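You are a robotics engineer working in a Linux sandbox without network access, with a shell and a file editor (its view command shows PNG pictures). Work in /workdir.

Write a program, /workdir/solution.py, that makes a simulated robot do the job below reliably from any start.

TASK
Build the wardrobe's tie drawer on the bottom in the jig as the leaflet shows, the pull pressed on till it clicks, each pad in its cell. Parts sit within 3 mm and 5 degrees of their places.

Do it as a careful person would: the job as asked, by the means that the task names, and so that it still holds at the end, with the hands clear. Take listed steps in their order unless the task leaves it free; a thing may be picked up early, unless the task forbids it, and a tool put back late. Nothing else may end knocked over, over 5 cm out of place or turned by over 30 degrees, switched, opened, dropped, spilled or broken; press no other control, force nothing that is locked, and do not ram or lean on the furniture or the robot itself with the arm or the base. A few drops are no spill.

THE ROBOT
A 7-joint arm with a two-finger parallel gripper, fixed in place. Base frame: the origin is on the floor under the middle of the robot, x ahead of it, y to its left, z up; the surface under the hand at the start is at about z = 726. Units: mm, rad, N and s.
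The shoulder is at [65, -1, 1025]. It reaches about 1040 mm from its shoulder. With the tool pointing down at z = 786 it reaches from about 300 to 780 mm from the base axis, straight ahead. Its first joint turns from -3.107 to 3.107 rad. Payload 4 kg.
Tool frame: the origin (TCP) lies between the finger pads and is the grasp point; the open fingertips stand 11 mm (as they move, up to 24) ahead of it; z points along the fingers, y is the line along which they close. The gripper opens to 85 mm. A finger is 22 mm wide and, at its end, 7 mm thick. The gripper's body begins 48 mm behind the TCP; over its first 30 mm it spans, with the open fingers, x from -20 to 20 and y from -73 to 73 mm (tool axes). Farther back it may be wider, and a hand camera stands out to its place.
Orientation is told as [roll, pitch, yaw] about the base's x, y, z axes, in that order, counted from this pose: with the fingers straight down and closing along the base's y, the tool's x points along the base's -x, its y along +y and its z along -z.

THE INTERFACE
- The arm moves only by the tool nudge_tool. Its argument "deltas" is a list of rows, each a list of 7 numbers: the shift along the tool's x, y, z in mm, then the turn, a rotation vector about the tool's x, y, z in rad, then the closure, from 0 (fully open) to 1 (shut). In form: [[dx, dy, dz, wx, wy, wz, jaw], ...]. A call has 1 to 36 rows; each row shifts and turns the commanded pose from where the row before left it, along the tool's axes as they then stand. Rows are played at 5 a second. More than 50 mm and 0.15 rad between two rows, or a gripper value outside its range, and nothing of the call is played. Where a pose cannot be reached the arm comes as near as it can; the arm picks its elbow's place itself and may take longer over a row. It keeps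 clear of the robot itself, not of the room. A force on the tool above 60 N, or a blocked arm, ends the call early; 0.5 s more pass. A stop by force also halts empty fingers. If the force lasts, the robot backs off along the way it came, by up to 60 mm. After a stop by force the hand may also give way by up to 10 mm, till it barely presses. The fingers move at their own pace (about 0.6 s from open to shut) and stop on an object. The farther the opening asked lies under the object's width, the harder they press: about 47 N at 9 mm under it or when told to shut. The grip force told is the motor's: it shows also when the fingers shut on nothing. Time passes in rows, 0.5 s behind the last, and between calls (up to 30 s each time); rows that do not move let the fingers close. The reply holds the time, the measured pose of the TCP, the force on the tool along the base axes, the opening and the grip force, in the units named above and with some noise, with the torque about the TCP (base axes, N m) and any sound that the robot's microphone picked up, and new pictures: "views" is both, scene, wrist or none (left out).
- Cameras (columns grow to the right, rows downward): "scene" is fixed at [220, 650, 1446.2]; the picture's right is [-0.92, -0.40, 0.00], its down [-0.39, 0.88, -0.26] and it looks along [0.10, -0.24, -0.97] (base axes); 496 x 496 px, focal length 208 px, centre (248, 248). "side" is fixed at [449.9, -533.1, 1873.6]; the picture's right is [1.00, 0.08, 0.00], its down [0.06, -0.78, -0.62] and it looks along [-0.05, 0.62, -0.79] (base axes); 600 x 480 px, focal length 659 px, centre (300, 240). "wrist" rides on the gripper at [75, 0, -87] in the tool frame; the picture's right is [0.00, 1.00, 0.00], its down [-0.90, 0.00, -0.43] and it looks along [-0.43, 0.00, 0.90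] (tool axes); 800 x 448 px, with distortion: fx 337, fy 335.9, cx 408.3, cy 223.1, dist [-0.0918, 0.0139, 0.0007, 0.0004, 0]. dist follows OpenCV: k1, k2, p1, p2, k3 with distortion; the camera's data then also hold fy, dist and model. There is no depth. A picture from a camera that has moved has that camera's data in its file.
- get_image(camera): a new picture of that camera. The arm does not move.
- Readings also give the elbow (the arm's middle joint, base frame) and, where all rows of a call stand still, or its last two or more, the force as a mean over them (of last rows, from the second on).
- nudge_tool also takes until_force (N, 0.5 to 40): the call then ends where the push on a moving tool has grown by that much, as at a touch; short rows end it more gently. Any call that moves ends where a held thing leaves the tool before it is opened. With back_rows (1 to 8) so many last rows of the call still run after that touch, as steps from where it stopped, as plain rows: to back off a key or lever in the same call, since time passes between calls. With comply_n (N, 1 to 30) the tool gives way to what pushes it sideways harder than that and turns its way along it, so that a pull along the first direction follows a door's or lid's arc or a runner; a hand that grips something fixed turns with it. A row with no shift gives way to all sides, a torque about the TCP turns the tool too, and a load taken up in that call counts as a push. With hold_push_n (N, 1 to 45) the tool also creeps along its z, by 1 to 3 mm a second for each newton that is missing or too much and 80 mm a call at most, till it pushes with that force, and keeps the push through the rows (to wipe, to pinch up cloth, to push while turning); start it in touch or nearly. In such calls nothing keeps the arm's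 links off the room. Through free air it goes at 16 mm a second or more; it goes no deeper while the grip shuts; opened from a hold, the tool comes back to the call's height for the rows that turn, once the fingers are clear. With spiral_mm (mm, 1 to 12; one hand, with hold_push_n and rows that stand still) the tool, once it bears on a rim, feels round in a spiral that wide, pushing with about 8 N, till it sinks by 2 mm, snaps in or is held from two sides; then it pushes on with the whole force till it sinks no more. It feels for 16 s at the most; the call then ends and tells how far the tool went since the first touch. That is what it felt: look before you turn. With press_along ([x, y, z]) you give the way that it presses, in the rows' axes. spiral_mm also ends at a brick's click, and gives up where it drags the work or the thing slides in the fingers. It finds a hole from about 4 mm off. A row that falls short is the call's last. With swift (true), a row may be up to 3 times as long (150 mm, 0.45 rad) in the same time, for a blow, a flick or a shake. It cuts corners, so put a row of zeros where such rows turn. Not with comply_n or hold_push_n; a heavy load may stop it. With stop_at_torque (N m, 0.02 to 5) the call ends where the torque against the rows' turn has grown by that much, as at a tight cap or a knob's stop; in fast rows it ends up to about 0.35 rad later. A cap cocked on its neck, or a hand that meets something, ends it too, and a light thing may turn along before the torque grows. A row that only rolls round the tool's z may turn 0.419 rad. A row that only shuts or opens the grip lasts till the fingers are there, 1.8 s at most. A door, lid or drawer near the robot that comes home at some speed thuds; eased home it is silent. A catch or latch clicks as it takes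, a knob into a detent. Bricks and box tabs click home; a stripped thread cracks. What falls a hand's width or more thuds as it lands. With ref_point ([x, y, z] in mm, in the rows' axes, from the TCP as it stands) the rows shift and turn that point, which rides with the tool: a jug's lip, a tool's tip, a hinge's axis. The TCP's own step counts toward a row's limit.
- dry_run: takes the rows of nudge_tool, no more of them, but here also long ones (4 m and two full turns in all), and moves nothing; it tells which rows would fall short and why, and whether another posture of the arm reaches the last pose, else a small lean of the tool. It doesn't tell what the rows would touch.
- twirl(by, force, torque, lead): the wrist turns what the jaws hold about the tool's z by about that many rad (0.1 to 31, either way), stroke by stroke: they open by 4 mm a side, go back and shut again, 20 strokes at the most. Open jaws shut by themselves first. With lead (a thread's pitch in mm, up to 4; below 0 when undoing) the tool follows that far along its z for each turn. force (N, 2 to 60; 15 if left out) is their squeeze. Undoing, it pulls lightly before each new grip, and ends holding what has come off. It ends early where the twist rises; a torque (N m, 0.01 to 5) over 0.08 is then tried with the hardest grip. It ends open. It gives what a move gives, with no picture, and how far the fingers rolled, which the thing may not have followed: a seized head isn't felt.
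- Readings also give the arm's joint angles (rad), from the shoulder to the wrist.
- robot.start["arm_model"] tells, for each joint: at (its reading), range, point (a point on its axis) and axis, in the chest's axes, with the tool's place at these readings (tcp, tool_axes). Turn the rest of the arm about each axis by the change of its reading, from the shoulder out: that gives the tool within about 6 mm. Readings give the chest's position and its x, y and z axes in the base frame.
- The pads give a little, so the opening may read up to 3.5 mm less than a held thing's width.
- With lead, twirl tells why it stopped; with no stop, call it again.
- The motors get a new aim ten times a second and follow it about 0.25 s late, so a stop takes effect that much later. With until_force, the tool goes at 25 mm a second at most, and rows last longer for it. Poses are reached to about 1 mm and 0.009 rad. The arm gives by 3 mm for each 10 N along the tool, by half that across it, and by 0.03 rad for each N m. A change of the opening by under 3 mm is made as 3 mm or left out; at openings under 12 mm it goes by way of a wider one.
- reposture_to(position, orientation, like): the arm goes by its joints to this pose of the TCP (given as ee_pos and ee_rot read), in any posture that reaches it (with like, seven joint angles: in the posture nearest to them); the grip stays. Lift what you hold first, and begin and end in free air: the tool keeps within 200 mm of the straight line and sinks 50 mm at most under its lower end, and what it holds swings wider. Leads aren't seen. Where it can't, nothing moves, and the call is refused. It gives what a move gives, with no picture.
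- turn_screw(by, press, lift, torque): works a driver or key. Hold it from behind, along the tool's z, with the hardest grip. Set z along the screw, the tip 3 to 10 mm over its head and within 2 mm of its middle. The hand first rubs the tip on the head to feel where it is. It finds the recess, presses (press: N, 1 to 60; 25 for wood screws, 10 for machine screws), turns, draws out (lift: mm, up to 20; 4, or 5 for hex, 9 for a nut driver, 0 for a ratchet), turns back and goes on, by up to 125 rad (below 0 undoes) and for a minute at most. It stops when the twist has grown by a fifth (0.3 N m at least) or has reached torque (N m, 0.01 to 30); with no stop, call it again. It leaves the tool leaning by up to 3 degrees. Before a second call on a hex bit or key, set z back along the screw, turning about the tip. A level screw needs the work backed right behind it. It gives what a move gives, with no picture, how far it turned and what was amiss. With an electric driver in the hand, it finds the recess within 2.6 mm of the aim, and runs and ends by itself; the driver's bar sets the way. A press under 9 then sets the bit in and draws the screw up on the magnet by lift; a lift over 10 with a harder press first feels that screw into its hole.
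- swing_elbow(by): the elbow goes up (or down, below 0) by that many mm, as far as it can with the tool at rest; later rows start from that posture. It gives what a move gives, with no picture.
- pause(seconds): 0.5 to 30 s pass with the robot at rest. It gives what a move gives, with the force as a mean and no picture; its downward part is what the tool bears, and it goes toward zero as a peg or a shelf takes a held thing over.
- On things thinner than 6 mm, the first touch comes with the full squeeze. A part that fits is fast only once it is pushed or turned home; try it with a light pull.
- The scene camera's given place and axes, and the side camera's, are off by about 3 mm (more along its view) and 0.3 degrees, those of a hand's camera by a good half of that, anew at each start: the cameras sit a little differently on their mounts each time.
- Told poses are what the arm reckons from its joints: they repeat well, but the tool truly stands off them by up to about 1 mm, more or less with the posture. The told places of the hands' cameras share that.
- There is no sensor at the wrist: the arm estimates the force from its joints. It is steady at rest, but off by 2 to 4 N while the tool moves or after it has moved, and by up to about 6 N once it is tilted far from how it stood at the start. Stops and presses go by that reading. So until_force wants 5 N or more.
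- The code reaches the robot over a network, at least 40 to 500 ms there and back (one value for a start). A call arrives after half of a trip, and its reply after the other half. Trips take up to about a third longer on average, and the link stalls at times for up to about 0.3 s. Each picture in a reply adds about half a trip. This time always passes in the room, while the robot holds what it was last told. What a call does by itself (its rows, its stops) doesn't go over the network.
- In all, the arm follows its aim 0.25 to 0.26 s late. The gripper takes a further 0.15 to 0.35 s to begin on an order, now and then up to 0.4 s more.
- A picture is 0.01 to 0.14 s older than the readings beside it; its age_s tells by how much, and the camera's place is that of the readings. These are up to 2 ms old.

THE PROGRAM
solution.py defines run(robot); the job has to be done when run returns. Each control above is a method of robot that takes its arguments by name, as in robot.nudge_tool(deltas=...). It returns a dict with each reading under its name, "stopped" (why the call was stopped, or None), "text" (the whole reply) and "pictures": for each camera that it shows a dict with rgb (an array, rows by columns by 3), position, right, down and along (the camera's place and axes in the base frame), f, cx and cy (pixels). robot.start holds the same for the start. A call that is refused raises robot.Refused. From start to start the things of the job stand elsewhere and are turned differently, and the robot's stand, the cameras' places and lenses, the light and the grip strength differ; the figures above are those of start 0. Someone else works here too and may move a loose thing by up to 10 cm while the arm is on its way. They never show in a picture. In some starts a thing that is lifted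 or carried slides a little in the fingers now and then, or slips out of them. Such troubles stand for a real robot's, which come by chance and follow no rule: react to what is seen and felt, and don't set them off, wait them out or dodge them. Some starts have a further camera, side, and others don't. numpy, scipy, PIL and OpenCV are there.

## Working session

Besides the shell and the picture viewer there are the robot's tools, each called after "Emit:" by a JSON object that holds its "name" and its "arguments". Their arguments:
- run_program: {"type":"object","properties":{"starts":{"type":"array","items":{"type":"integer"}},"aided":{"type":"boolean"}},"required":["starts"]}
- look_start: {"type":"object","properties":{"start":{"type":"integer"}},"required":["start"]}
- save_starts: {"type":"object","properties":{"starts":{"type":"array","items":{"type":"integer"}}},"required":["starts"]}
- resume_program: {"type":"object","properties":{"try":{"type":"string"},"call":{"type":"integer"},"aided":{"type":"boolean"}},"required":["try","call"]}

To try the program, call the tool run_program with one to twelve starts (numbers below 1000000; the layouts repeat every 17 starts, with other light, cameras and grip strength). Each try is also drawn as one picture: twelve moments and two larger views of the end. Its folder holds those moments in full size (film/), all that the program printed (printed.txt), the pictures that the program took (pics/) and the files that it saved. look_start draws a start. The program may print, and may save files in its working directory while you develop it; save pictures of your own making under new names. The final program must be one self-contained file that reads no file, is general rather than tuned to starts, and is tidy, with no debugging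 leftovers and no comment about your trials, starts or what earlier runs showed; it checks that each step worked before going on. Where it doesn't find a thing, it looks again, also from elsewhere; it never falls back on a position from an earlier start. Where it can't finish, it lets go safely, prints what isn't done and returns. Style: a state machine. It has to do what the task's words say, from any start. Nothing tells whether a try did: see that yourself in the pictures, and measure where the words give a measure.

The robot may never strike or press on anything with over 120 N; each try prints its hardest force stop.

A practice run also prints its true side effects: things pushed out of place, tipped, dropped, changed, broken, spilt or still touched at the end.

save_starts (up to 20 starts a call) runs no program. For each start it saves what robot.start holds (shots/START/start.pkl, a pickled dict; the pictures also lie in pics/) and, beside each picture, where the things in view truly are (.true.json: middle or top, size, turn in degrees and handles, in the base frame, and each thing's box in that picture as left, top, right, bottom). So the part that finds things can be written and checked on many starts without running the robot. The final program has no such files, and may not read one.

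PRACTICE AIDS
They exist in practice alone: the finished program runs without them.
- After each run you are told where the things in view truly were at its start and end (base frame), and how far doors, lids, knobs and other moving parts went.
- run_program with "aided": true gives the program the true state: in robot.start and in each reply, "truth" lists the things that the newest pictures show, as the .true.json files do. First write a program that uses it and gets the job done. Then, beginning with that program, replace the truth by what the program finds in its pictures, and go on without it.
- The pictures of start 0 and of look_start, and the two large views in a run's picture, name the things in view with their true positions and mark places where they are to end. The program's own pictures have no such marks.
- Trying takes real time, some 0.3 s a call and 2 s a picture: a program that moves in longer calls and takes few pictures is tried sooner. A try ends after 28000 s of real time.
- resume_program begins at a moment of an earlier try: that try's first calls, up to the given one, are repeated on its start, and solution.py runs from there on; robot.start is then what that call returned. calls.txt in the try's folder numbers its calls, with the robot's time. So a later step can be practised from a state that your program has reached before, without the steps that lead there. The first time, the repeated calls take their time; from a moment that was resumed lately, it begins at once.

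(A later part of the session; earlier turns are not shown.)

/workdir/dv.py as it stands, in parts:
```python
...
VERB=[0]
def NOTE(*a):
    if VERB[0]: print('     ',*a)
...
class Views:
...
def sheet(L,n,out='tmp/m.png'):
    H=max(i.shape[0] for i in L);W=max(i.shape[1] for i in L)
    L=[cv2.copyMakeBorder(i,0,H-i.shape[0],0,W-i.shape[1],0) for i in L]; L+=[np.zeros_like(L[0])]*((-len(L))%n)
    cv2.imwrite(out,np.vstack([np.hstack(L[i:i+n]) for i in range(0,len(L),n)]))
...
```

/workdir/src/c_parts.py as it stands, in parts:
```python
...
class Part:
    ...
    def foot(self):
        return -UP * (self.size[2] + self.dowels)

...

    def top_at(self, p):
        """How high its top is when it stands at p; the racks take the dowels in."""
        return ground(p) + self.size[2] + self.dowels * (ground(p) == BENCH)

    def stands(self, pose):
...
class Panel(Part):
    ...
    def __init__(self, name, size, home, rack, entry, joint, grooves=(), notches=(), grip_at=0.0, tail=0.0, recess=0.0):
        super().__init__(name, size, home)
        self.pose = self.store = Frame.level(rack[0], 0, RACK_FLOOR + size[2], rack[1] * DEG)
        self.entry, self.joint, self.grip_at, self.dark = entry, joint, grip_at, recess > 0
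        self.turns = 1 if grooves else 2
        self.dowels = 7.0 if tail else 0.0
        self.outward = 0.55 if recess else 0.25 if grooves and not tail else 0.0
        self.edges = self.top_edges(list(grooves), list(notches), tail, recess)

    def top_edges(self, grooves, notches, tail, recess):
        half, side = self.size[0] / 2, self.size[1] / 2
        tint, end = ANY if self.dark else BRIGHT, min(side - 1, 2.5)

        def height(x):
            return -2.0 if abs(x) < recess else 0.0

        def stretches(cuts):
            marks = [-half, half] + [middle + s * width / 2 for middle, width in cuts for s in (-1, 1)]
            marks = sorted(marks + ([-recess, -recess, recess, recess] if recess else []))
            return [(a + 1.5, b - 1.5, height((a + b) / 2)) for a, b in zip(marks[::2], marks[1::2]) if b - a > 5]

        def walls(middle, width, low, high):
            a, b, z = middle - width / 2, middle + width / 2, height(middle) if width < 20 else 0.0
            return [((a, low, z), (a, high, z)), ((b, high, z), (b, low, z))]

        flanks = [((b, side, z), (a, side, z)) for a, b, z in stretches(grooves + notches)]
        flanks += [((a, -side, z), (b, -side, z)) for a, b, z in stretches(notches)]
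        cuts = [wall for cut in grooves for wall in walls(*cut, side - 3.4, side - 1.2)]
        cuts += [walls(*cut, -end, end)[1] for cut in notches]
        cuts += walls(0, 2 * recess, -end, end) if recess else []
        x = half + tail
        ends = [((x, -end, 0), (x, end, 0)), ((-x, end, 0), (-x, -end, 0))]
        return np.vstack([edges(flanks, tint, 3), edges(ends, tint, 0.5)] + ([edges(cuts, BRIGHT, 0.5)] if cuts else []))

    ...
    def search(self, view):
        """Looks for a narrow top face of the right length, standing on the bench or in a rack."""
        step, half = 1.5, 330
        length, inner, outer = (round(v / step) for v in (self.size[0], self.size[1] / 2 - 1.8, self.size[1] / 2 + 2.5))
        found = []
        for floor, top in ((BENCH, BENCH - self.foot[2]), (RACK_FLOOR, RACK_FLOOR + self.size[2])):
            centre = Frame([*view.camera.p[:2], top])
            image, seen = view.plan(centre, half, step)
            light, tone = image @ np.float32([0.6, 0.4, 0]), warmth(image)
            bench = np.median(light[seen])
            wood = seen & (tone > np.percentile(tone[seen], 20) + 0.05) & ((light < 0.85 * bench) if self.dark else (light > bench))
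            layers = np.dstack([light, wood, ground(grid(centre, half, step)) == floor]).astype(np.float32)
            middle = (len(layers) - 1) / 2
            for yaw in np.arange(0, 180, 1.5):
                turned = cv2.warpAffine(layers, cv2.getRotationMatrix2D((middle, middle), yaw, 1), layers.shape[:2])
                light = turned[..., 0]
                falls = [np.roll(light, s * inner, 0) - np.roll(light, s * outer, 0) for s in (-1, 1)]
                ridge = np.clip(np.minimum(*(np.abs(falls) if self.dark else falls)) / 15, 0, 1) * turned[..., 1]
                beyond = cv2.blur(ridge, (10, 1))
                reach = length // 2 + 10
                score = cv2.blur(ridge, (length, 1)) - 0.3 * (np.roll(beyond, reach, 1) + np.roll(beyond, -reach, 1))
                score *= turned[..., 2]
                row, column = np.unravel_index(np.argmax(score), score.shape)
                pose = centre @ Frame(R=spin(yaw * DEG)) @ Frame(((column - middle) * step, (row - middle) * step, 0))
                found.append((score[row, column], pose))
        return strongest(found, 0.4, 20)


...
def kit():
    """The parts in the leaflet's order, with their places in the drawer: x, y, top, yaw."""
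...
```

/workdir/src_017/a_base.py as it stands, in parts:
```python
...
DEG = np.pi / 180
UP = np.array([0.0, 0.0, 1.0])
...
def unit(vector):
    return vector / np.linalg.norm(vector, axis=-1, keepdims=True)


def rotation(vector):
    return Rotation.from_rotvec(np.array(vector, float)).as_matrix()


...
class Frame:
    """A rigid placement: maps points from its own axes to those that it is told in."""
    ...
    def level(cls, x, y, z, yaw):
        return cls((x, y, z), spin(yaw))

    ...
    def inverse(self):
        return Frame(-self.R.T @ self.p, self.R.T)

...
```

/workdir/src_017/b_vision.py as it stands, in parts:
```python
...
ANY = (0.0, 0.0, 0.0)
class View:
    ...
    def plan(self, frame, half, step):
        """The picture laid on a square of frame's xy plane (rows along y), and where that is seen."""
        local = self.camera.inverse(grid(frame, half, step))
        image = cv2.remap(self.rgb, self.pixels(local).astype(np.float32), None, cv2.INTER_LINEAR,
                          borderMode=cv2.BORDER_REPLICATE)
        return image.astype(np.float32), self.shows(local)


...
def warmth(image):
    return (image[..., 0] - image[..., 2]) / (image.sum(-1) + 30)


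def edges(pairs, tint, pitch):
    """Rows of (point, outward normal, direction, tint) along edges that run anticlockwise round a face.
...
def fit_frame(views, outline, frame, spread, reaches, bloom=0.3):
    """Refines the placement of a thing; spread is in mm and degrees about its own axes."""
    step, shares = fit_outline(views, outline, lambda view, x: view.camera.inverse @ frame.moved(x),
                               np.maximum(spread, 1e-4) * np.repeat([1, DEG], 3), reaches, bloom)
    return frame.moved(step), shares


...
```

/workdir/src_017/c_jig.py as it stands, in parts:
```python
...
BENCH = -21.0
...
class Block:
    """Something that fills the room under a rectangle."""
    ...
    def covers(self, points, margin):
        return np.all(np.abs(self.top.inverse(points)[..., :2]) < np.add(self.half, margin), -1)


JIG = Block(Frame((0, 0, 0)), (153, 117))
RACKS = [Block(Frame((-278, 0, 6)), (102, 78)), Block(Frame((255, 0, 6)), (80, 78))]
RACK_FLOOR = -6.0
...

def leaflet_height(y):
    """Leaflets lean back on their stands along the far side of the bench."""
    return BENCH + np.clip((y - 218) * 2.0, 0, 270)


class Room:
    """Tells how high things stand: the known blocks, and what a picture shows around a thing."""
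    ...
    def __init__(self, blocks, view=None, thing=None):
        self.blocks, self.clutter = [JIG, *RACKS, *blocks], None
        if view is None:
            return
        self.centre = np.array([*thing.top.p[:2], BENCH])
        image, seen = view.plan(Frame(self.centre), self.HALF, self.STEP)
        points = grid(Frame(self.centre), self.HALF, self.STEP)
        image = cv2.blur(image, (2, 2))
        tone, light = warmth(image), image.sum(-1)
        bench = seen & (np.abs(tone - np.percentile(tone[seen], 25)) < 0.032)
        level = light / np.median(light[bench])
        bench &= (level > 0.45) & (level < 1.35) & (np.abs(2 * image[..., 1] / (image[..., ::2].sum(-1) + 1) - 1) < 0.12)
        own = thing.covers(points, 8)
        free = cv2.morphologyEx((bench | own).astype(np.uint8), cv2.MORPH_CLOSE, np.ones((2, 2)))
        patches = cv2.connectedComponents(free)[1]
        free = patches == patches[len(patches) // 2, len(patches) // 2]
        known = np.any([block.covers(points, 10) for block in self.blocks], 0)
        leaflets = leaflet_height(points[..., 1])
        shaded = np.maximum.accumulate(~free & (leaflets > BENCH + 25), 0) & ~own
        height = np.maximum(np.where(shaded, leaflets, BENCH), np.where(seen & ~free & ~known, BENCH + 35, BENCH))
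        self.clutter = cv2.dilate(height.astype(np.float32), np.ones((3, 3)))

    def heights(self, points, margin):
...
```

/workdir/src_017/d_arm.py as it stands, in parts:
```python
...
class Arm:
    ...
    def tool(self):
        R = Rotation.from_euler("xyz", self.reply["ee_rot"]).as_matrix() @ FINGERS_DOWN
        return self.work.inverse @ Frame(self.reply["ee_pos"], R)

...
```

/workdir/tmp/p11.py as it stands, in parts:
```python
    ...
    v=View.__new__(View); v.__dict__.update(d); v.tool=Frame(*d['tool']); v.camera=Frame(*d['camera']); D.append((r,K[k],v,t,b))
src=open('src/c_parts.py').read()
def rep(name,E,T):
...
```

View /workdir/tmp/m.png

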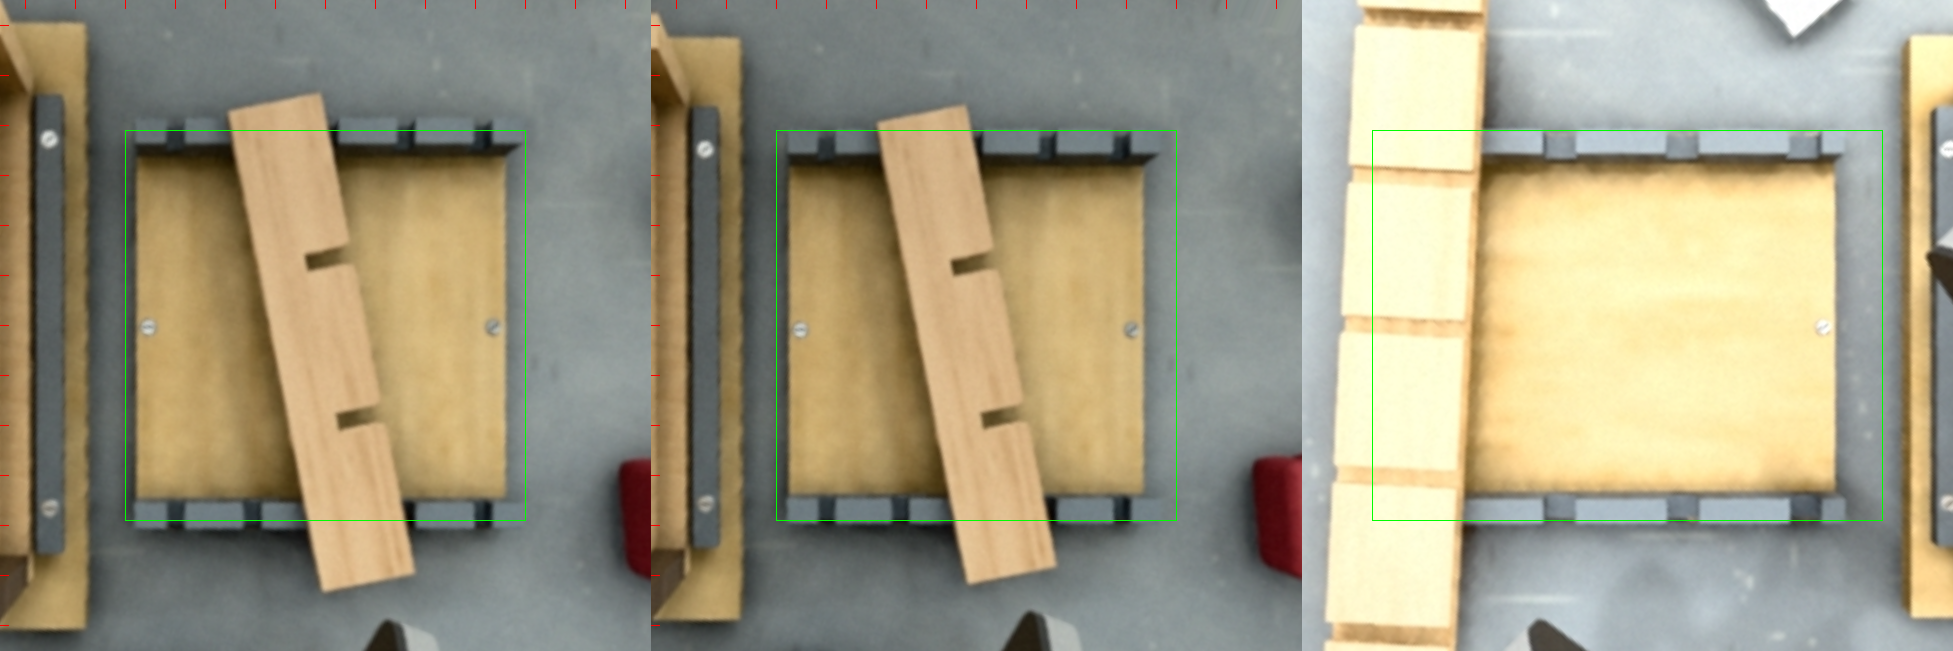

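```bash
cd /workdir && cat > tmp/loc.py <<'E'
class Sketch:
    """The straight edges that several views show round a place, each laid on one level plane."""
    HALF, STEP, LEVEL, BINS = 240.0, 0.8, 20.0, 12

    def __init__(self, views, around, room):
        self.centre, self.room = np.array([*around[:2], self.LEVEL]), room
        self.eyes, self.strokes, self.nearness = [view.camera.p for view in views], [], []
        for view in views:
            image, seen = view.plan(Frame(self.centre), self.HALF, self.STEP)
            layers = 16 * np.sqrt(image.mean(-1)), 80 + 500 * warmth(cv2.blur(image, (3, 3)))
            ends = np.vstack([cv2.createLineSegmentDetector().detect(np.uint8(np.clip(layer, 0, 255)))[0] for layer in layers])
            ends = ends.reshape(-1, 2, 2)
            bins, nearness = self.bin(ends[:, 1] - ends[:, 0]), []
            for k in range(self.BINS):
                blank = cv2.polylines(np.ones(seen.shape, np.uint8), np.int32(ends[(bins - k + 1) % self.BINS < 3].round()), False, 0)
                nearness.append(np.where(seen, np.clip(1.3 - cv2.distanceTransform(blank, cv2.DIST_L2, 3) / 3, 0, 1), 0.4))
            self.nearness.append(np.float16(nearness))
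            ends = ends[np.linalg.norm(ends[:, 1] - ends[:, 0], axis=1) > 30 / self.STEP]
            self.strokes.append(self.centre + np.pad(ends * self.STEP - self.HALF, ((0, 0), (0, 0), (0, 1))))

    def bin(self, directions):
        return np.round(np.arctan2(directions[..., 1], directions[..., 0]) * self.BINS / np.pi).astype(int) % self.BINS

    def support(self, points, directions):
        """How well the views agree on an edge through each point that is not one of a known thing."""
        total = 0.0
        for eye, nearness in zip(self.eyes, self.nearness):
            sight = (points - eye) / (points[..., 2:] - eye[2])
            cells = np.round((eye + sight * (self.LEVEL - eye[2]) - self.centre + self.HALF) / self.STEP)
            cells = np.clip(cells, 0, nearness.shape[1] - 1).astype(int)
            total += nearness[self.bin(directions - sight * directions[..., 2:]), cells[..., 1], cells[..., 0]]
        free = points[..., 2] > self.room.heights(points.reshape(-1, 3), 1).reshape(points.shape[:-1]) + 2.5
        return (total / len(self.eyes)) ** 2 * free

    def lines(self):
        """The best supported long edges in space, as (middle, direction)."""
        ends = []
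        for (eye, strokes), (other, crossing) in permutations(zip(self.eyes, self.strokes), 2):
            normals, rays = unit(np.cross(*np.moveaxis(crossing - other, 1, 0))), strokes - eye
            shares = (normals @ (other - eye))[:, None, None] / (np.einsum("nc,sec->nse", normals, rays) + 1e-9)
            met = eye + shares[..., None] * rays
            ends += list(met[np.all((met[..., 2] > BENCH) & (met[..., 2] < 110), -1)])
        ends = np.array(ends)
        middles, directions = ends.mean(1), unit(ends[:, 1] - ends[:, 0])
        points = middles[:, None] + np.linspace(-70, 70, 15)[:, None] * directions[:, None]
        score = self.support(points, directions[:, None]).mean(1) * (np.abs(directions[:, 2]) < 0.65)
        lines = []
        while score.max() > 0.25 and len(lines) < 30:
            k = np.argmax(score)
            lines.append((middles[k], directions[k])); NOTE('line',score[k].round(2),middles[k].round(1),directions[k].round(2))
            score[np.linalg.norm(np.cross(ends - middles[k], directions[k]), axis=-1).max(1) < 2.5] = 0
        return lines

    def rectangles(self, length, width, rolls):
        """Placements of such a rectangle, x along it and z facing up, with their support."""
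        found, marks = [], np.arange(-length, length, 3.0)[:, None]
        count = round(length / 3)
        for (middle, along), roll, side in product(self.lines, rolls, (-1, 1)):
            across = rotation(along * roll) @ unit(np.cross(UP, along))
            axis = middle + side * width / 2 * across + marks * along
            flanks = np.min([np.convolve(self.support(axis + s * width / 2 * across, along), np.ones(count) / count, "valid") for s in (-1, 1)], 0)
            ends = maximum_filter1d(np.mean([self.support(axis + s * width * across, across) for s in (-0.3, 0, 0.3)], 0), 2)
            score = flanks + (ends[:len(flanks)] + ends[-len(flanks):]) / 4
            k = np.argmax(score)
            found.append((score[k], Frame(axis[k] + along * length / 2, np.array([along, across, np.cross(along, across)]).T)))
        return found
E
cat > tmp/f2.py <<'E'
exec(open('dv.py').read().split("if __name__")[0])
from itertools import permutations
from scipy.ndimage import maximum_filter1d
import time
exec(open('tmp/loc.py').read())
def case(d):
    V=Views(d[5:]); N=open(d+'/notes.txt').read().split('\n'); i=max(k for k,l in enumerate(N) if l.startswith('FALLEN'))
    n=[int(l.split()[1]) for l in N[:i] if l.startswith('  view')][-4:]; name=' '.join([l for l in N[:i] if l.startswith('##')][-1].split()[2:])
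    spot=np.array([float(x) for x in N[i][8:-1].split()]); K={p.name:p for p in kit()}; others=[]
    for nm,p,R in V.meta[n[0]]['others']: K[nm].pose=Frame(p,R); others.append(K[nm])
    return [V[k] for k in n],K[name],spot,others
if __name__=='__main__':
  RACKS[:]=[Block(Frame((-280,0,-13)),(90,79)),Block(Frame((255,0,-13)),(75,79))]+[Block(Frame((x,y,2)),(h,5)) for x,h in((-280,90),(255,75)) for y in (-74,74)]
  for d in sorted(glob.glob('runs/020*')):
    vs,part,spot,others=case(d); t=time.time(); VERB[0]=d[-2:] in sys.argv
    S=Sketch(vs,spot,Room([o.block for o in others])); S.lines=S.lines(); t1=time.time()
    L=part.size[0]+13*(part.dowels>0)
    F=S.rectangles(L,part.size[2],np.arange(-56,57,4)*DEG); G=S.rectangles(L,part.size[1],np.arange(-30,31,30)*DEG)
    print(d[-2:],part.name,len(S.lines),round(t1-t,1),round(time.time()-t1,1))
    for H in F,G:
        for s,p in sorted(H,key=lambda x:-x[0])[:2]: print('    ',round(float(s),2),p.p.round(),round(p.yaw/DEG),round(p.tilt/DEG))
E
python tmp/f2.py 56 67
```

```text
      line 1.0 [138.9  -6.3   3.7] [ 0. -1.  0.]
      line 1.0 [232.6 -11.1   6.3] [ 0.2  -0.98  0.  ]
      line 0.99 [159.5   0.8 -14.8] [ 0. -1.  0.]
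      line 0.99 [158.6   0.2 -11.1] [ 0. -1. -0.]
      line 0.99 [153.8   1.    8.2] [-0.  1.  0.]
      line 0.98 [158.8   0.7  -9.2] [ 0.   -1.    0.01]
      line 0.98 [160.3  45.7 -17.1] [-0. -1. -0.]
      line 0.98 [158.9  16.2 -11.9] [ 0.   -1.   -0.02]
      line 0.97 [ 58.9 103.7  46. ] [ 1.    0.01 -0.01]
      line 0.97 [177.9   2.6 -17.5] [0.   1.   0.01]
      line 0.97 [154.3   2.    6.3] [ 0.    1.   -0.01]
      line 0.95 [178.9  -1.9 -15.7] [ 0.  1. -0.]
      line 0.93 [331.2   2.  -15.9] [ 0.   -1.    0.01]
      line 0.93 [332.2   2.  -17.5] [ 0.01 -1.   -0.01]
      line 0.91 [178.1   2.4 -13.2] [ 0.    1.   -0.01]
      line 0.91 [145.5  -3.3  19.2] [-0.  1. -0.]
      line 0.87 [230.9  -2.7   6.3] [ 0.19 -0.98 -0.05]
      line 0.85 [ 53.5 103.5  46.6] [ 1.   -0.    0.02]
      line 0.84 [233.2 -12.3   3. ] [-0.19  0.98 -0.01]
      line 0.83 [139.   -6.    6.6] [ 0. -1. -0.]
      line 0.8 [144.1   2.7  14. ] [ 0. -1. -0.]
      line 0.8 [159.2   1.4  -6.3] [ 0.01 -1.    0.03]
      line 0.78 [153.7  -2.1  10.9] [ 0.    1.   -0.01]
      line 0.78 [153.1   0.9   4.9] [-0.    1.   -0.01]
      line 0.77 [165.3  -7.1  28.4] [-0.  1. -0.]
      line 0.77 [145.   -4.   21.2] [-0.    1.    0.01]
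      line 0.77 [155.1   2.1  10.1] [0.   1.   0.01]
      line 0.76 [ 58.3 105.6  42.3] [ 1.    0.01 -0.01]
      line 0.75 [26.5 35.2 31.8] [ 1. -0.  0.]
      line 0.74 [154.9  -3.2   4. ] [0.   1.   0.01]Traceback (most recent call last):
  File "/workdir/tmp/f2.py", line 18, in <module>
    F=S.rectangles(L,part.size[2],np.arange(-56,57,4)*DEG); G=S.rectangles(L,part.size[1],np.arange(-30,31,30)*DEG)
  File "<string>", line 62, in rectangles
    _nd_image.min_or_max_filter1d(input, size, axis, output, mode, cval,
    ~~~~~~~~~~~~~~~~~~~~~~~~~~~~~^^^^^^^^^^^^^^^^^^^^^^^^^^^^^^^^^^^^^^^
                                  origin, 0)
                                  ^^^^^^^^^^
RuntimeError: array type dtype('float16') not supported
```

```bash
cd /workdir && cat > tmp/g1.py <<'E'
exec(open('dv.py').read().split("if __name__")[0])
for r in ('017_start52','017_start47'):
  V=Views(r); vs=[V[i] for i in range(1,8)]; e=V[9]; 
  eye=e.tool.inverse@e.camera
  for v in vs: v.tool=e.work.inverse@v.work@v.tool; v.camera=v.tool@eye
  def fit(name,vs,a,b,z,tint=ANY):
    mid=(np.add(a,b))/2; d=np.subtract(b,a); f=Frame.level(*mid,z,np.arctan2(d[1],d[0])); n=np.linalg.norm(d)/2
    E=edges([((-n,0,0),(n,0,0))],tint,4); p,s=fit_frame(vs,lambda eye:E,f,(0,4,4,0,0,0),(4,3,2),bloom=.05); print('  ',name,p.p.round(1),s.round(2))
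  print(r)
  fit('rail r out',vs,(152,-70),(152,70),0); fit('rail r in',vs,(140,-70),(140,70),0); fit('plate r',vs,(159,-100),(159,100),-11,(1,0,-1))
  fit('rail f out',vs,(-90,-115),(90,-115),0); fit('rail f in',vs,(-90,-104),(90,-104),0); fit('plate f',vs,(-120,-123),(120,-123),-11,(1,0,-1)); fit('plate b',vs,(120,123),(-120,123),-11,(1,0,-1))
  fit('rack r',vs,(180,60),(180,-60),-13,(1,0,-1)); fit('rack l',vs,(-190,-60),(-190,60),-13,(1,0,-1))
V=Views('020_start56'); vs=[V[len(V)-k] for k in (1,2,3,4)]
fit('rack r',vs,(180,60),(180,-60),-13,(1,0,-1));fit('rack r',vs,(330,-60),(330,60),-13,(1,0,-1))
V=Views('020_start58'); vs=[V[len(V)-k] for k in (1,2,3,4)]
fit('rack l',vs,(-190,-60),(-190,10),-13,(1,0,-1));fit('rack l',vs,(-370,60),(-370,-60),-13,(1,0,-1))
sheet([v.plan(Frame((-280,0,2)),120,.4)[0][::-1,:,::-1].astype(np.uint8) for v in vs[1:]],3)
E
python tmp/g1.py
```

```text
017_start52
   rail r out [150.5   0.   -1.4] [0.   0.86]
   rail r in [138.3   0.   -0.6] [0.   0.99]
   plate r [158.8  -0.  -10. ] [0.  0.6]
   rail f out [   0.  -112.9    3.5] [0.   0.53]
   rail f in [   0.  -102.2   -0.8] [0. 1.]
   plate f [  -0.  -122.7   -9.4] [0.   0.71]
   plate b [ -0.  122.6  -9.6] [0.   0.91]
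   rack r [178.7  -0.  -15.1] [0.   0.41]
   rack l [-189.2   -0.   -20.4] [0.  0.9]
017_start47
   rail r out [150.3   0.   -1.2] [0.   0.82]
   rail r in [140.1  -0.   -2.5] [0.   0.72]
   plate r [158.5  -0.   -9.7] [0.  0.6]
   rail f out [   0.  -120.7   -7.5] [0.   0.46]
   rail f in [  -0.  -101.7   -0.2] [0. 1.]
   plate f [   0.  -122.3   -9.1] [0.   0.73]
   plate b [  0.  122.3  -9.2] [0. 1.]
   rack r [178.4   0.  -15. ] [0.   0.41]
   rack l [-188.2    0.   -14.6] [0.   0.25]
   rack r [178.6   0.  -17.4] [0.   0.99]
   rack r [331.6  -0.  -16.5] [0.   0.97]
   rack l [-188.8  -25.   -16.5] [0.   0.96]
   rack l [-370.8    0.   -15.7] [0. 1.]
```

View /workdir/tmp/m.png

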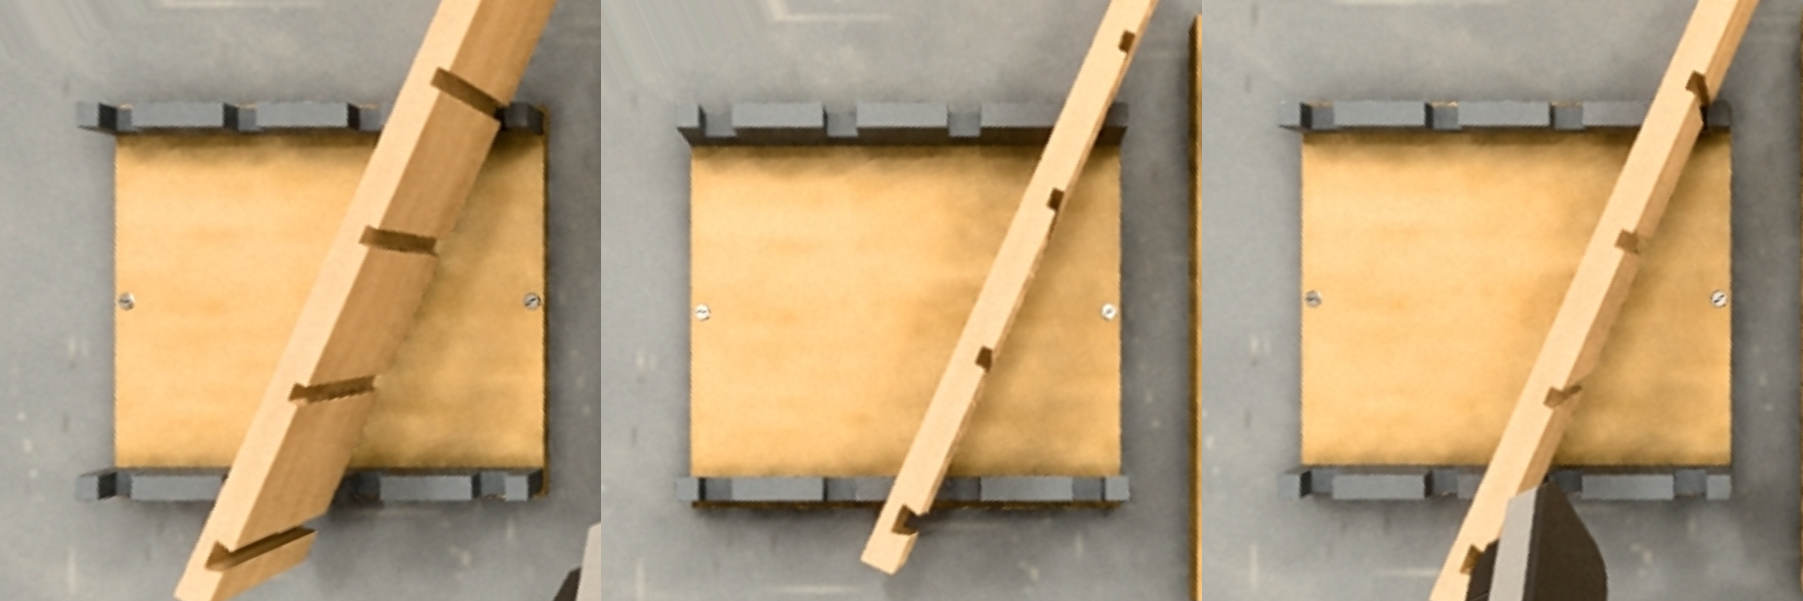

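```bash
cd /workdir && python - <<'E'
s=open('src/c_jig.py').read()
a=s.index("JIG = Block("); b=s.index("def leaflet_height")
s=s[:a]+'''RACK_FLOOR, SLOT_FLOOR, COMB_TOP = -16.0, -6.0, 2.0
JIG = [Block(Frame((0, 0, -10)), (159, 123)), Block(Frame((0, 0, 0)), (151, 115))]
RACKS = [Block(Frame((-280, 0, RACK_FLOOR)), (91, 80)), Block(Frame((255, 0, RACK_FLOOR)), (77, 80))]
COMBS = [Block(Frame((rack.top.p[0], y, COMB_TOP)), (rack.half[0], 5)) for rack in RACKS for y in (-75, 75)]
BENCH_EDGE = -200.0


def ground(points):
    """The height on which a loose part would stand there; nan in the jig and off the bench."""
    height = np.where(RACKS[0].covers(points, 0) | RACKS[1].covers(points, 0), RACK_FLOOR, BENCH)
    return np.where(JIG[0].covers(points, 0) | (points[..., 1] < BENCH_EDGE), np.nan, height)


'''+s[b:]
s=s.replace("[JIG, *RACKS, *blocks]","[*JIG, *RACKS, *COMBS, *blocks]")
open('src/c_jig.py','w').write(s)
s=open('src/c_parts.py').read()
s=s.replace('''        """How high its top is when it stands at p; the racks take the dowels in."""
        return ground(p) + self.size[2] + self.dowels * (ground(p) == BENCH)
''','''        """How high its top is when it stands at p."""
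        return ground(p) - self.foot[2]
''')
s=s.replace("Frame.level(rack[0], 0, RACK_FLOOR + size[2], rack[1] * DEG)","Frame.level(rack[0], 0, SLOT_FLOOR + size[2], rack[1] * DEG)")
s=s.replace("(RACK_FLOOR, RACK_FLOOR + self.size[2])):","(RACK_FLOOR, SLOT_FLOOR + self.size[2])):")
s=s.replace('''    def top_edges(self, grooves,''','''    def top_at(self, p):
        return SLOT_FLOOR + self.size[2] if ground(p) == RACK_FLOOR else super().top_at(p)

    def top_edges(self, grooves,''')
open('src/c_parts.py','w').write(s)
E
sed -i 's/np.float16(nearness)/np.float32(nearness)/; s/len(lines) < 30/len(lines) < 50/; s/heights(points.reshape(-1, 3), 1)/heights(points.reshape(-1, 3), 2.5)/' tmp/loc.py; sed -i '/RACKS\[:\]/d' tmp/f2.py; python tmp/f2.py
```

```text
56 right short divider 50 1.0 6.0
     1.07 [251. -11.   9.] -79 4
     1.06 [251. -11.   7.] -79 0
     0.56 [68. 30. 39.] 0 1
     0.54 [142.  -5.   8.] -90 30
57 far long divider 50 1.3 6.3
     0.7 [10. 89. 39.] 180 52
     0.68 [10. 90. 37.] 0 52
     1.06 [14. 23. 62.] 11 11
     1.02 [12. 23. 62.] 11 13
58 back 50 0.9 6.8
     0.6 [-139.  -40.   54.] -90 8
     0.6 [ 81. 100.  25.] 180 56
     1.02 [-226.   27.   49.] 66 0
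     0.97 [-226.   27.   48.] 66 1
59 front 50 0.9 7.0
     0.58 [-340.   13.   50.] 90 44
     0.58 [-341.   -2.   47.] 90 44
     1.16 [-354.    2.   52.] 90 0
     1.06 [-354.   -4.   52.] -90 0
60 left short divider 50 1.2 6.6
     1.2 [-56. -16.  52.] 91 11
     1.16 [-56. -17.  53.] 91 11
     0.84 [45. 31. 39.] 0 1
     0.72 [-282. -197.  -16.] 0 30
61 back 50 1.1 7.1
     1.1 [-365.   -3.   14.] -93 1
     1.1 [-365.    1.   14.] 87 4
     0.45 [-165.   71.   13.] 90 0
     0.44 [-153.   69.   10.] -90 0
62 near long divider 50 1.3 7.8
     1.25 [183.  -0.   9.] 99 4
     1.19 [184.  -8.  10.] -81 4
     0.58 [154.  -6.  14.] -89 4
     0.57 [-8. 82. 12.] 180 30
63 far long divider 50 1.1 7.8
     1.26 [78. 33. 42.] 168 19
     1.26 [77. 33. 43.] 168 20
     0.74 [-8. 81. 30.] 179 30
     0.72 [  3. -28.  60.] -180 2
64 right side 50 1.4 6.5
     1.21 [ 17. -14.  14.] -90 1
     1.21 [17. -9. 12.] 90 0
     0.94 [144.   5.   4.] 90 0
     0.87 [143.   7.   4.] 90 0
65 left side 50 1.1 7.0
     1.3 [-222.   -9.   14.] -90 4
     1.25 [-222.   -9.   12.] -90 8
     0.9 [-147.   -4.    6.] 90 0
     0.88 [-36. 108.   3.] 180 0
66 near long divider 50 1.3 7.0
     1.13 [ 46. -35.  38.] -24 16
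     1.11 [ 46. -34.  37.] -24 16
     0.6 [ 2. 84.  7.] -180 30
     0.49 [ 3. 82.  8.] -178 30
67 left short divider 50 1.2 7.3
     0.86 [164. -17.  -2.] 90 40
     0.81 [164. -17.  -1.] 90 36
     1.17 [144.   1.   3.] 90 0
     1.13 [145.  -3.   3.] -90 0
```

```bash
cd /workdir && ls && wc -l src/*.py && cat mk.sh && cat src/a_base.py
```

```text
an.py
an4.py
an5.py
an6.py
dv.py
ex1.py
ex2.py
ex3.py
ex4.py
ex5.py
ex6.py
ex7.py
geo1.py
geo2.py
lib0.py
m2.py
mk.sh
mkres.py
mock.py
mont.py
pics
runs
sc.py
shots
show.py
solution.py
src
src_012
src_013b
src_017
src_old
start0
t1.py
t2.py
t3.py
t4.py
t5.py
t6.py
t7.py
t8.py
tmp
vis0.py
   95 src/a_base.py
  180 src/b_vision.py
  130 src/c_jig.py
  343 src/c_parts.py
  214 src/d_arm.py
  536 src/e_job.py
   74 src/e_test.py
   88 src/z_dev.py
 1660 total
#!/bin/bash
cd /workdir; (cat src/{a_base,b_vision,c_jig,c_parts,d_arm,e_job}.py; echo; echo "DEV = dict($1)"; cat src/z_dev.py) > solution.py; python -c "import ast;ast.parse(open('solution.py').read())"
"""Builds the wardrobe's tie drawer in its jig, guided by the wrist camera.

Lengths are in mm. Once the jig is found, all places are told in its frame: the origin is the
middle of the drawer bottom's top face, x runs to the right and y towards the drawer's back.
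"""
from copy import copy
from dataclasses import dataclass
from itertools import product

import cv2
import numpy as np
from scipy.ndimage import distance_transform_edt, gaussian_filter1d, map_coordinates
from scipy.spatial.transform import Rotation

# ---------------------------------------------------------------- geometry

DEG = np.pi / 180
UP = np.array([0.0, 0.0, 1.0])
FINGERS_DOWN = np.diag([-1.0, 1.0, -1.0])
CAMERA_IN_TOOL = np.array([75.0, 0.0, -87.0])


def wrap(angle, period=2 * np.pi):
    return (angle + period / 2) % period - period / 2


def unit(vector):
    return vector / np.linalg.norm(vector, axis=-1, keepdims=True)


def rotation(vector):
    return Rotation.from_rotvec(np.array(vector, float)).as_matrix()


def spin(angle):
    return rotation(UP * angle)


def heading(angle):
    return np.array([np.cos(angle), np.sin(angle), 0.0])


class Frame:
    """A rigid placement: maps points from its own axes to those that it is told in."""

    def __init__(self, p=(0.0, 0.0, 0.0), R=np.eye(3)):
        self.p, self.R = np.array(p, float), np.array(R, float)

    @classmethod
    def level(cls, x, y, z, yaw):
        return cls((x, y, z), spin(yaw))

    def __call__(self, points):
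        return np.asarray(points, float) @ self.R.T + self.p

    def __matmul__(self, other):
        return Frame(self(other.p), self.R @ other.R)

    @property
    def inverse(self):
        return Frame(-self.R.T @ self.p, self.R.T)

    @property
    def yaw(self):
        return np.arctan2(self.R[1, 0], self.R[0, 0])

    @property
    def tilt(self):
        return np.arccos(np.clip(self.R[2, 2], -1, 1))

    def moved(self, step):
        """Shifted by step[:3] and turned by step[3:6], both in its own axes."""
        return self @ Frame(step[:3], rotation(step[3:6]))


def raised(frame, height):
    return Frame(frame.p + UP * height, frame.R)


def at_height(frame, z):
    return raised(frame, z - frame.p[2])


def tool_frame(p, yaw, lean=(0.0, 0.0)):
    """The hand with its fingers down and its camera on the side opposite to heading(yaw)."""
    return Frame(p, rotation([lean[0], lean[1], 0.0]) @ spin(yaw) @ FINGERS_DOWN)


def yaw_and_lean(R):
    axis = np.cross(-UP, R[:, 2])
    lean = axis * np.arctan2(np.linalg.norm(axis), -R[2, 2]) / max(np.linalg.norm(axis), 1e-12)
    upright = rotation(-lean) @ R @ FINGERS_DOWN
    return np.arctan2(upright[1, 0], upright[0, 0]), lean[:2]
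```

```bash
cd /workdir && cat src/b_vision.py
```

```text
# ---------------------------------------------------------------- pictures

BRIGHT = (0.4, 0.5, 0.1)
COOL = (-0.8, -0.4, 0.5)
RED = (0.5, -0.7, 0.0)
ANY = (0.0, 0.0, 0.0)


class View:
    """A wrist picture, with the places of the tool and the camera that it was taken from."""

    def __init__(self, picture, tool, eye, opening):
        self.rgb = np.asarray(picture["rgb"], np.uint8)
        self.tool, self.camera, self.opening = tool, tool @ eye, opening
        self.focal = np.array([picture["f"], picture.get("fy", picture["f"])])
        self.centre = np.array([picture["cx"], picture["cy"]]) - 0.5
        self.dist = np.array(picture.get("dist", np.zeros(5)), float)

    def pixels(self, local):
        """Where points given in the camera's axes show."""
        x, y = np.clip(np.moveaxis(local[..., :2] / np.maximum(local[..., 2:], 1e-3), -1, 0), -2, 2)
        k1, k2, p1, p2, k3 = self.dist
        r2 = x * x + y * y
        gain = 1 + r2 * (k1 + r2 * (k2 + r2 * k3))
        bent = np.stack([x * gain + 2 * p1 * x * y + p2 * (r2 + 2 * x * x),
                         y * gain + p1 * (r2 + 2 * y * y) + 2 * p2 * x * y], -1)
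        return bent * self.focal + self.centre

    def shows(self, local):
        """Which points, in the camera's axes, lie in the picture and not behind the fingers."""
        pixels = self.pixels(local)
        inside = np.all((pixels > 4) & (pixels < np.array(self.rgb.shape[1::-1]) - 5), -1)
        x, y = np.moveaxis((pixels - self.centre) / self.focal, -1, 0)
        half, below = self.opening / 2, y - 0.03 - 0.09 * (self.opening / 85) ** 2
        finger = ((below > 0) & (np.abs(local[..., 0]) > half + 1.5) & (np.abs(x) > half / 140)
                  & (np.abs(x) < half / 125 + 0.12 + 1.2 * below + 3 * np.maximum(y - 0.3, 0)))
        return inside & ~finger & (y < 0.59)

    def colours(self, pixels):
        return np.stack([map_coordinates(self.rgb[..., k], [pixels[..., 1], pixels[..., 0]], np.float32,
                                         order=1, mode="nearest") for k in range(3)], -1)

    def colours_at(self, points):
        return self.colours(self.pixels(self.camera.inverse(points)))

    def plan(self, frame, half, step):
        """The picture laid on a square of frame's xy plane (rows along y), and where that is seen."""
        local = self.camera.inverse(grid(frame, half, step))
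        image = cv2.remap(self.rgb, self.pixels(local).astype(np.float32), None, cv2.INTER_LINEAR,
                          borderMode=cv2.BORDER_REPLICATE)
        return image.astype(np.float32), self.shows(local)


def grid(frame, half, step):
    ticks = np.arange(-round(half / step), round(half / step) + 1) * step
    return frame(np.stack(np.meshgrid(ticks, ticks, [0.0]), -1)[:, :, 0])


def warmth(image):
    return (image[..., 0] - image[..., 2]) / (image.sum(-1) + 30)


def edges(pairs, tint, pitch):
    """Rows of (point, outward normal, direction, tint) along edges that run anticlockwise round a face.

    The tint is the mix of colours that falls off outwards; ANY takes any change of colour.
    """
    rows = []
    for start, end in np.array(pairs, float):
        length = np.linalg.norm(end - start)
        along, count = (end - start) / length, max(2, round(length / pitch))
        rows += [[*(start + along * length * (k + 0.5) / count), *np.cross(along, UP), *along, *tint] for k in range(count)]
    return np.array(rows)


def silhouette(size, rounding, eye, marks, tint):
    """Such rows for the outline of a box with rounded edges under the origin, as seen from eye.

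    They are set at marks, which are distances from the middle of the edges along x, y and z.
    """
    rows, middle = [], -UP * size[2] / 2
    for k, signs, side in product(range(3), product((-1, 1), repeat=2), (-1, 1)):
        along, outward = np.eye(3)[k], np.insert(signs, k, 0)
        corner = middle + outward * (np.divide(size, 2) - rounding)
        sight = (eye - corner) * (1 - along)
        normal = rotation(along * side * np.arccos(min(1, rounding / np.linalg.norm(sight)))) @ unit(sight)
        if np.all(normal * outward >= 0):
            rows += [[*(corner + rounding * normal + mark * along), *normal, *along, *tint] for mark in marks[k]]
    return np.array(rows)


def rectangle(half_x, half_y, corner):
    x, y = half_x - corner, half_y - corner
    return [((-x, -half_y, 0), (x, -half_y, 0)), ((half_x, -y, 0), (half_x, y, 0)),
            ((x, half_y, 0), (-x, half_y, 0)), ((-half_x, y, 0), (-half_x, -y, 0))]


def trace(view, local, outline, reach):
    """Looks across each visible outline point for its edge, `local` being the thing's frame
    in the camera's axes. Returns those points, the pixels found and the directions looked in."""
    outline = outline(local.inverse.p)
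    outline = outline[view.shows(local(outline[:, :3]))]
    points, normals, directions, tints = np.split(outline, 4, axis=1)
    pixels = view.pixels(local(points))
    along = view.pixels(local(points + 0.1 * directions)) - pixels
    across = along[:, ::-1] * [1, -1] / (np.linalg.norm(along, axis=1, keepdims=True) + 1e-12)
    across *= np.sign(np.sum((view.pixels(local(points + 0.1 * normals)) - pixels) * across, 1))[:, None]
    steps = np.arange(-reach - 2, reach + 2.01, 0.25)
    profile = view.colours(pixels[:, None] + steps[:, None] * across[:, None])
    change = -4 * gaussian_filter1d(profile, 2.5, axis=1, order=1, mode="nearest")
    fall = np.where(tints.any(1)[:, None], np.einsum("nsc,nc->ns", change, tints),
                    np.linalg.norm(change, axis=2) / 1.7)
    best = np.clip(np.argmax(np.minimum(fall, 15 + fall / 10) * (1 - 0.4 * (steps / (reach + 2)) ** 2), 1),
                   2, len(steps) - 3)
    rows = np.arange(len(best))
    for _ in range(4):
        best = np.clip(best + np.sign(fall[rows, best + 1] - fall[rows, best - 1]).astype(int), 2, len(steps) - 3)
    before, peak, after = (fall[rows, best + k] for k in (-2, 0, 2))
    offset = steps[best] + 0.25 * np.clip((before - after) / (before - 2 * peak + after - 1e-9), -3, 3)
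    offset[(peak < 2.5) | (np.abs(offset) > reach)] = 1e3
    return outline, pixels + offset[:, None] * across, across


def fit_outline(views, outline, placement, spread, reaches, bloom=0.3):
    """Finds the parameters, each about 0 +- spread, that lay outline(eye) on its pictures.

    All edges may show displaced outwards by about bloom pixels. Also returns the share of the
    visible points that then lie on an edge, for the outline's ends and for its flanks (along x).
    """
    spread = np.append(spread, bloom)
    x = np.zeros(len(spread))

    def misses(x):
        return np.concatenate([np.sum((view.pixels(placement(view, x)(seen[:, :3])) - pixels) * across, 1)
                               for view, (seen, pixels, across) in zip(views, found)]) + x[-1]

    for reach in reaches:
        found = [trace(view, placement(view, x), outline, reach) for view in views]
        soft = max(0.35, reach / 4)
        for _ in range(4):
            miss = misses(x)
            slope = np.stack([(misses(x + step) - miss) * 1e3 for step in np.diag(spread) / 1e3], 1)
            weight = (np.abs(miss) < 100) / (soft ** 2 + miss ** 2)
            x -= spread * np.linalg.solve(slope.T * weight @ slope + np.eye(len(x)),
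                                          slope.T * weight @ miss + x / spread)
    hit = np.abs(misses(x)) < 0.5 + bloom
    end = np.concatenate([np.abs(seen[:, 6]) < 0.7 for seen, _, _ in found])
    return x[:-1], np.array([hit[group].sum() / max(group.sum(), 4) for group in (end, ~end)])


def fit_frame(views, outline, frame, spread, reaches, bloom=0.3):
    """Refines the placement of a thing; spread is in mm and degrees about its own axes."""
    step, shares = fit_outline(views, outline, lambda view, x: view.camera.inverse @ frame.moved(x),
                               np.maximum(spread, 1e-4) * np.repeat([1, DEG], 3), reaches, bloom)
    return frame.moved(step), shares


def correlate(image, seen, template):
    """Normalised correlation over the seen pixels, weighted by the share of the template seen."""
    used = np.isfinite(template).astype(np.float32)
    pattern = np.nan_to_num(template).astype(np.float32)
    seen = seen.astype(np.float32)
    image = image.astype(np.float32) * seen

    def total(a, b):
        return cv2.filter2D(a, -1, b, borderType=cv2.BORDER_CONSTANT)

    count = np.maximum(total(seen, used), 1)
    mean_image, mean_pattern = total(image, used) / count, total(seen, pattern) / count
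    common = total(image, pattern) / count - mean_image * mean_pattern
    own = np.maximum(total(image * image, used) / count - mean_image ** 2, 1e-4)
    other = np.maximum(total(seen, pattern ** 2) / count - mean_pattern ** 2, 1e-3)
    return common / np.sqrt(own * other) * np.sqrt(count / used.sum())


def patch(half, step, yaw):
    """How far each cell of a square patch of a plan lies from a thing's middle, along and across it."""
    return np.moveaxis(np.abs(grid(Frame(R=spin(-yaw)), half, step)[..., :2]), -1, 0)
```

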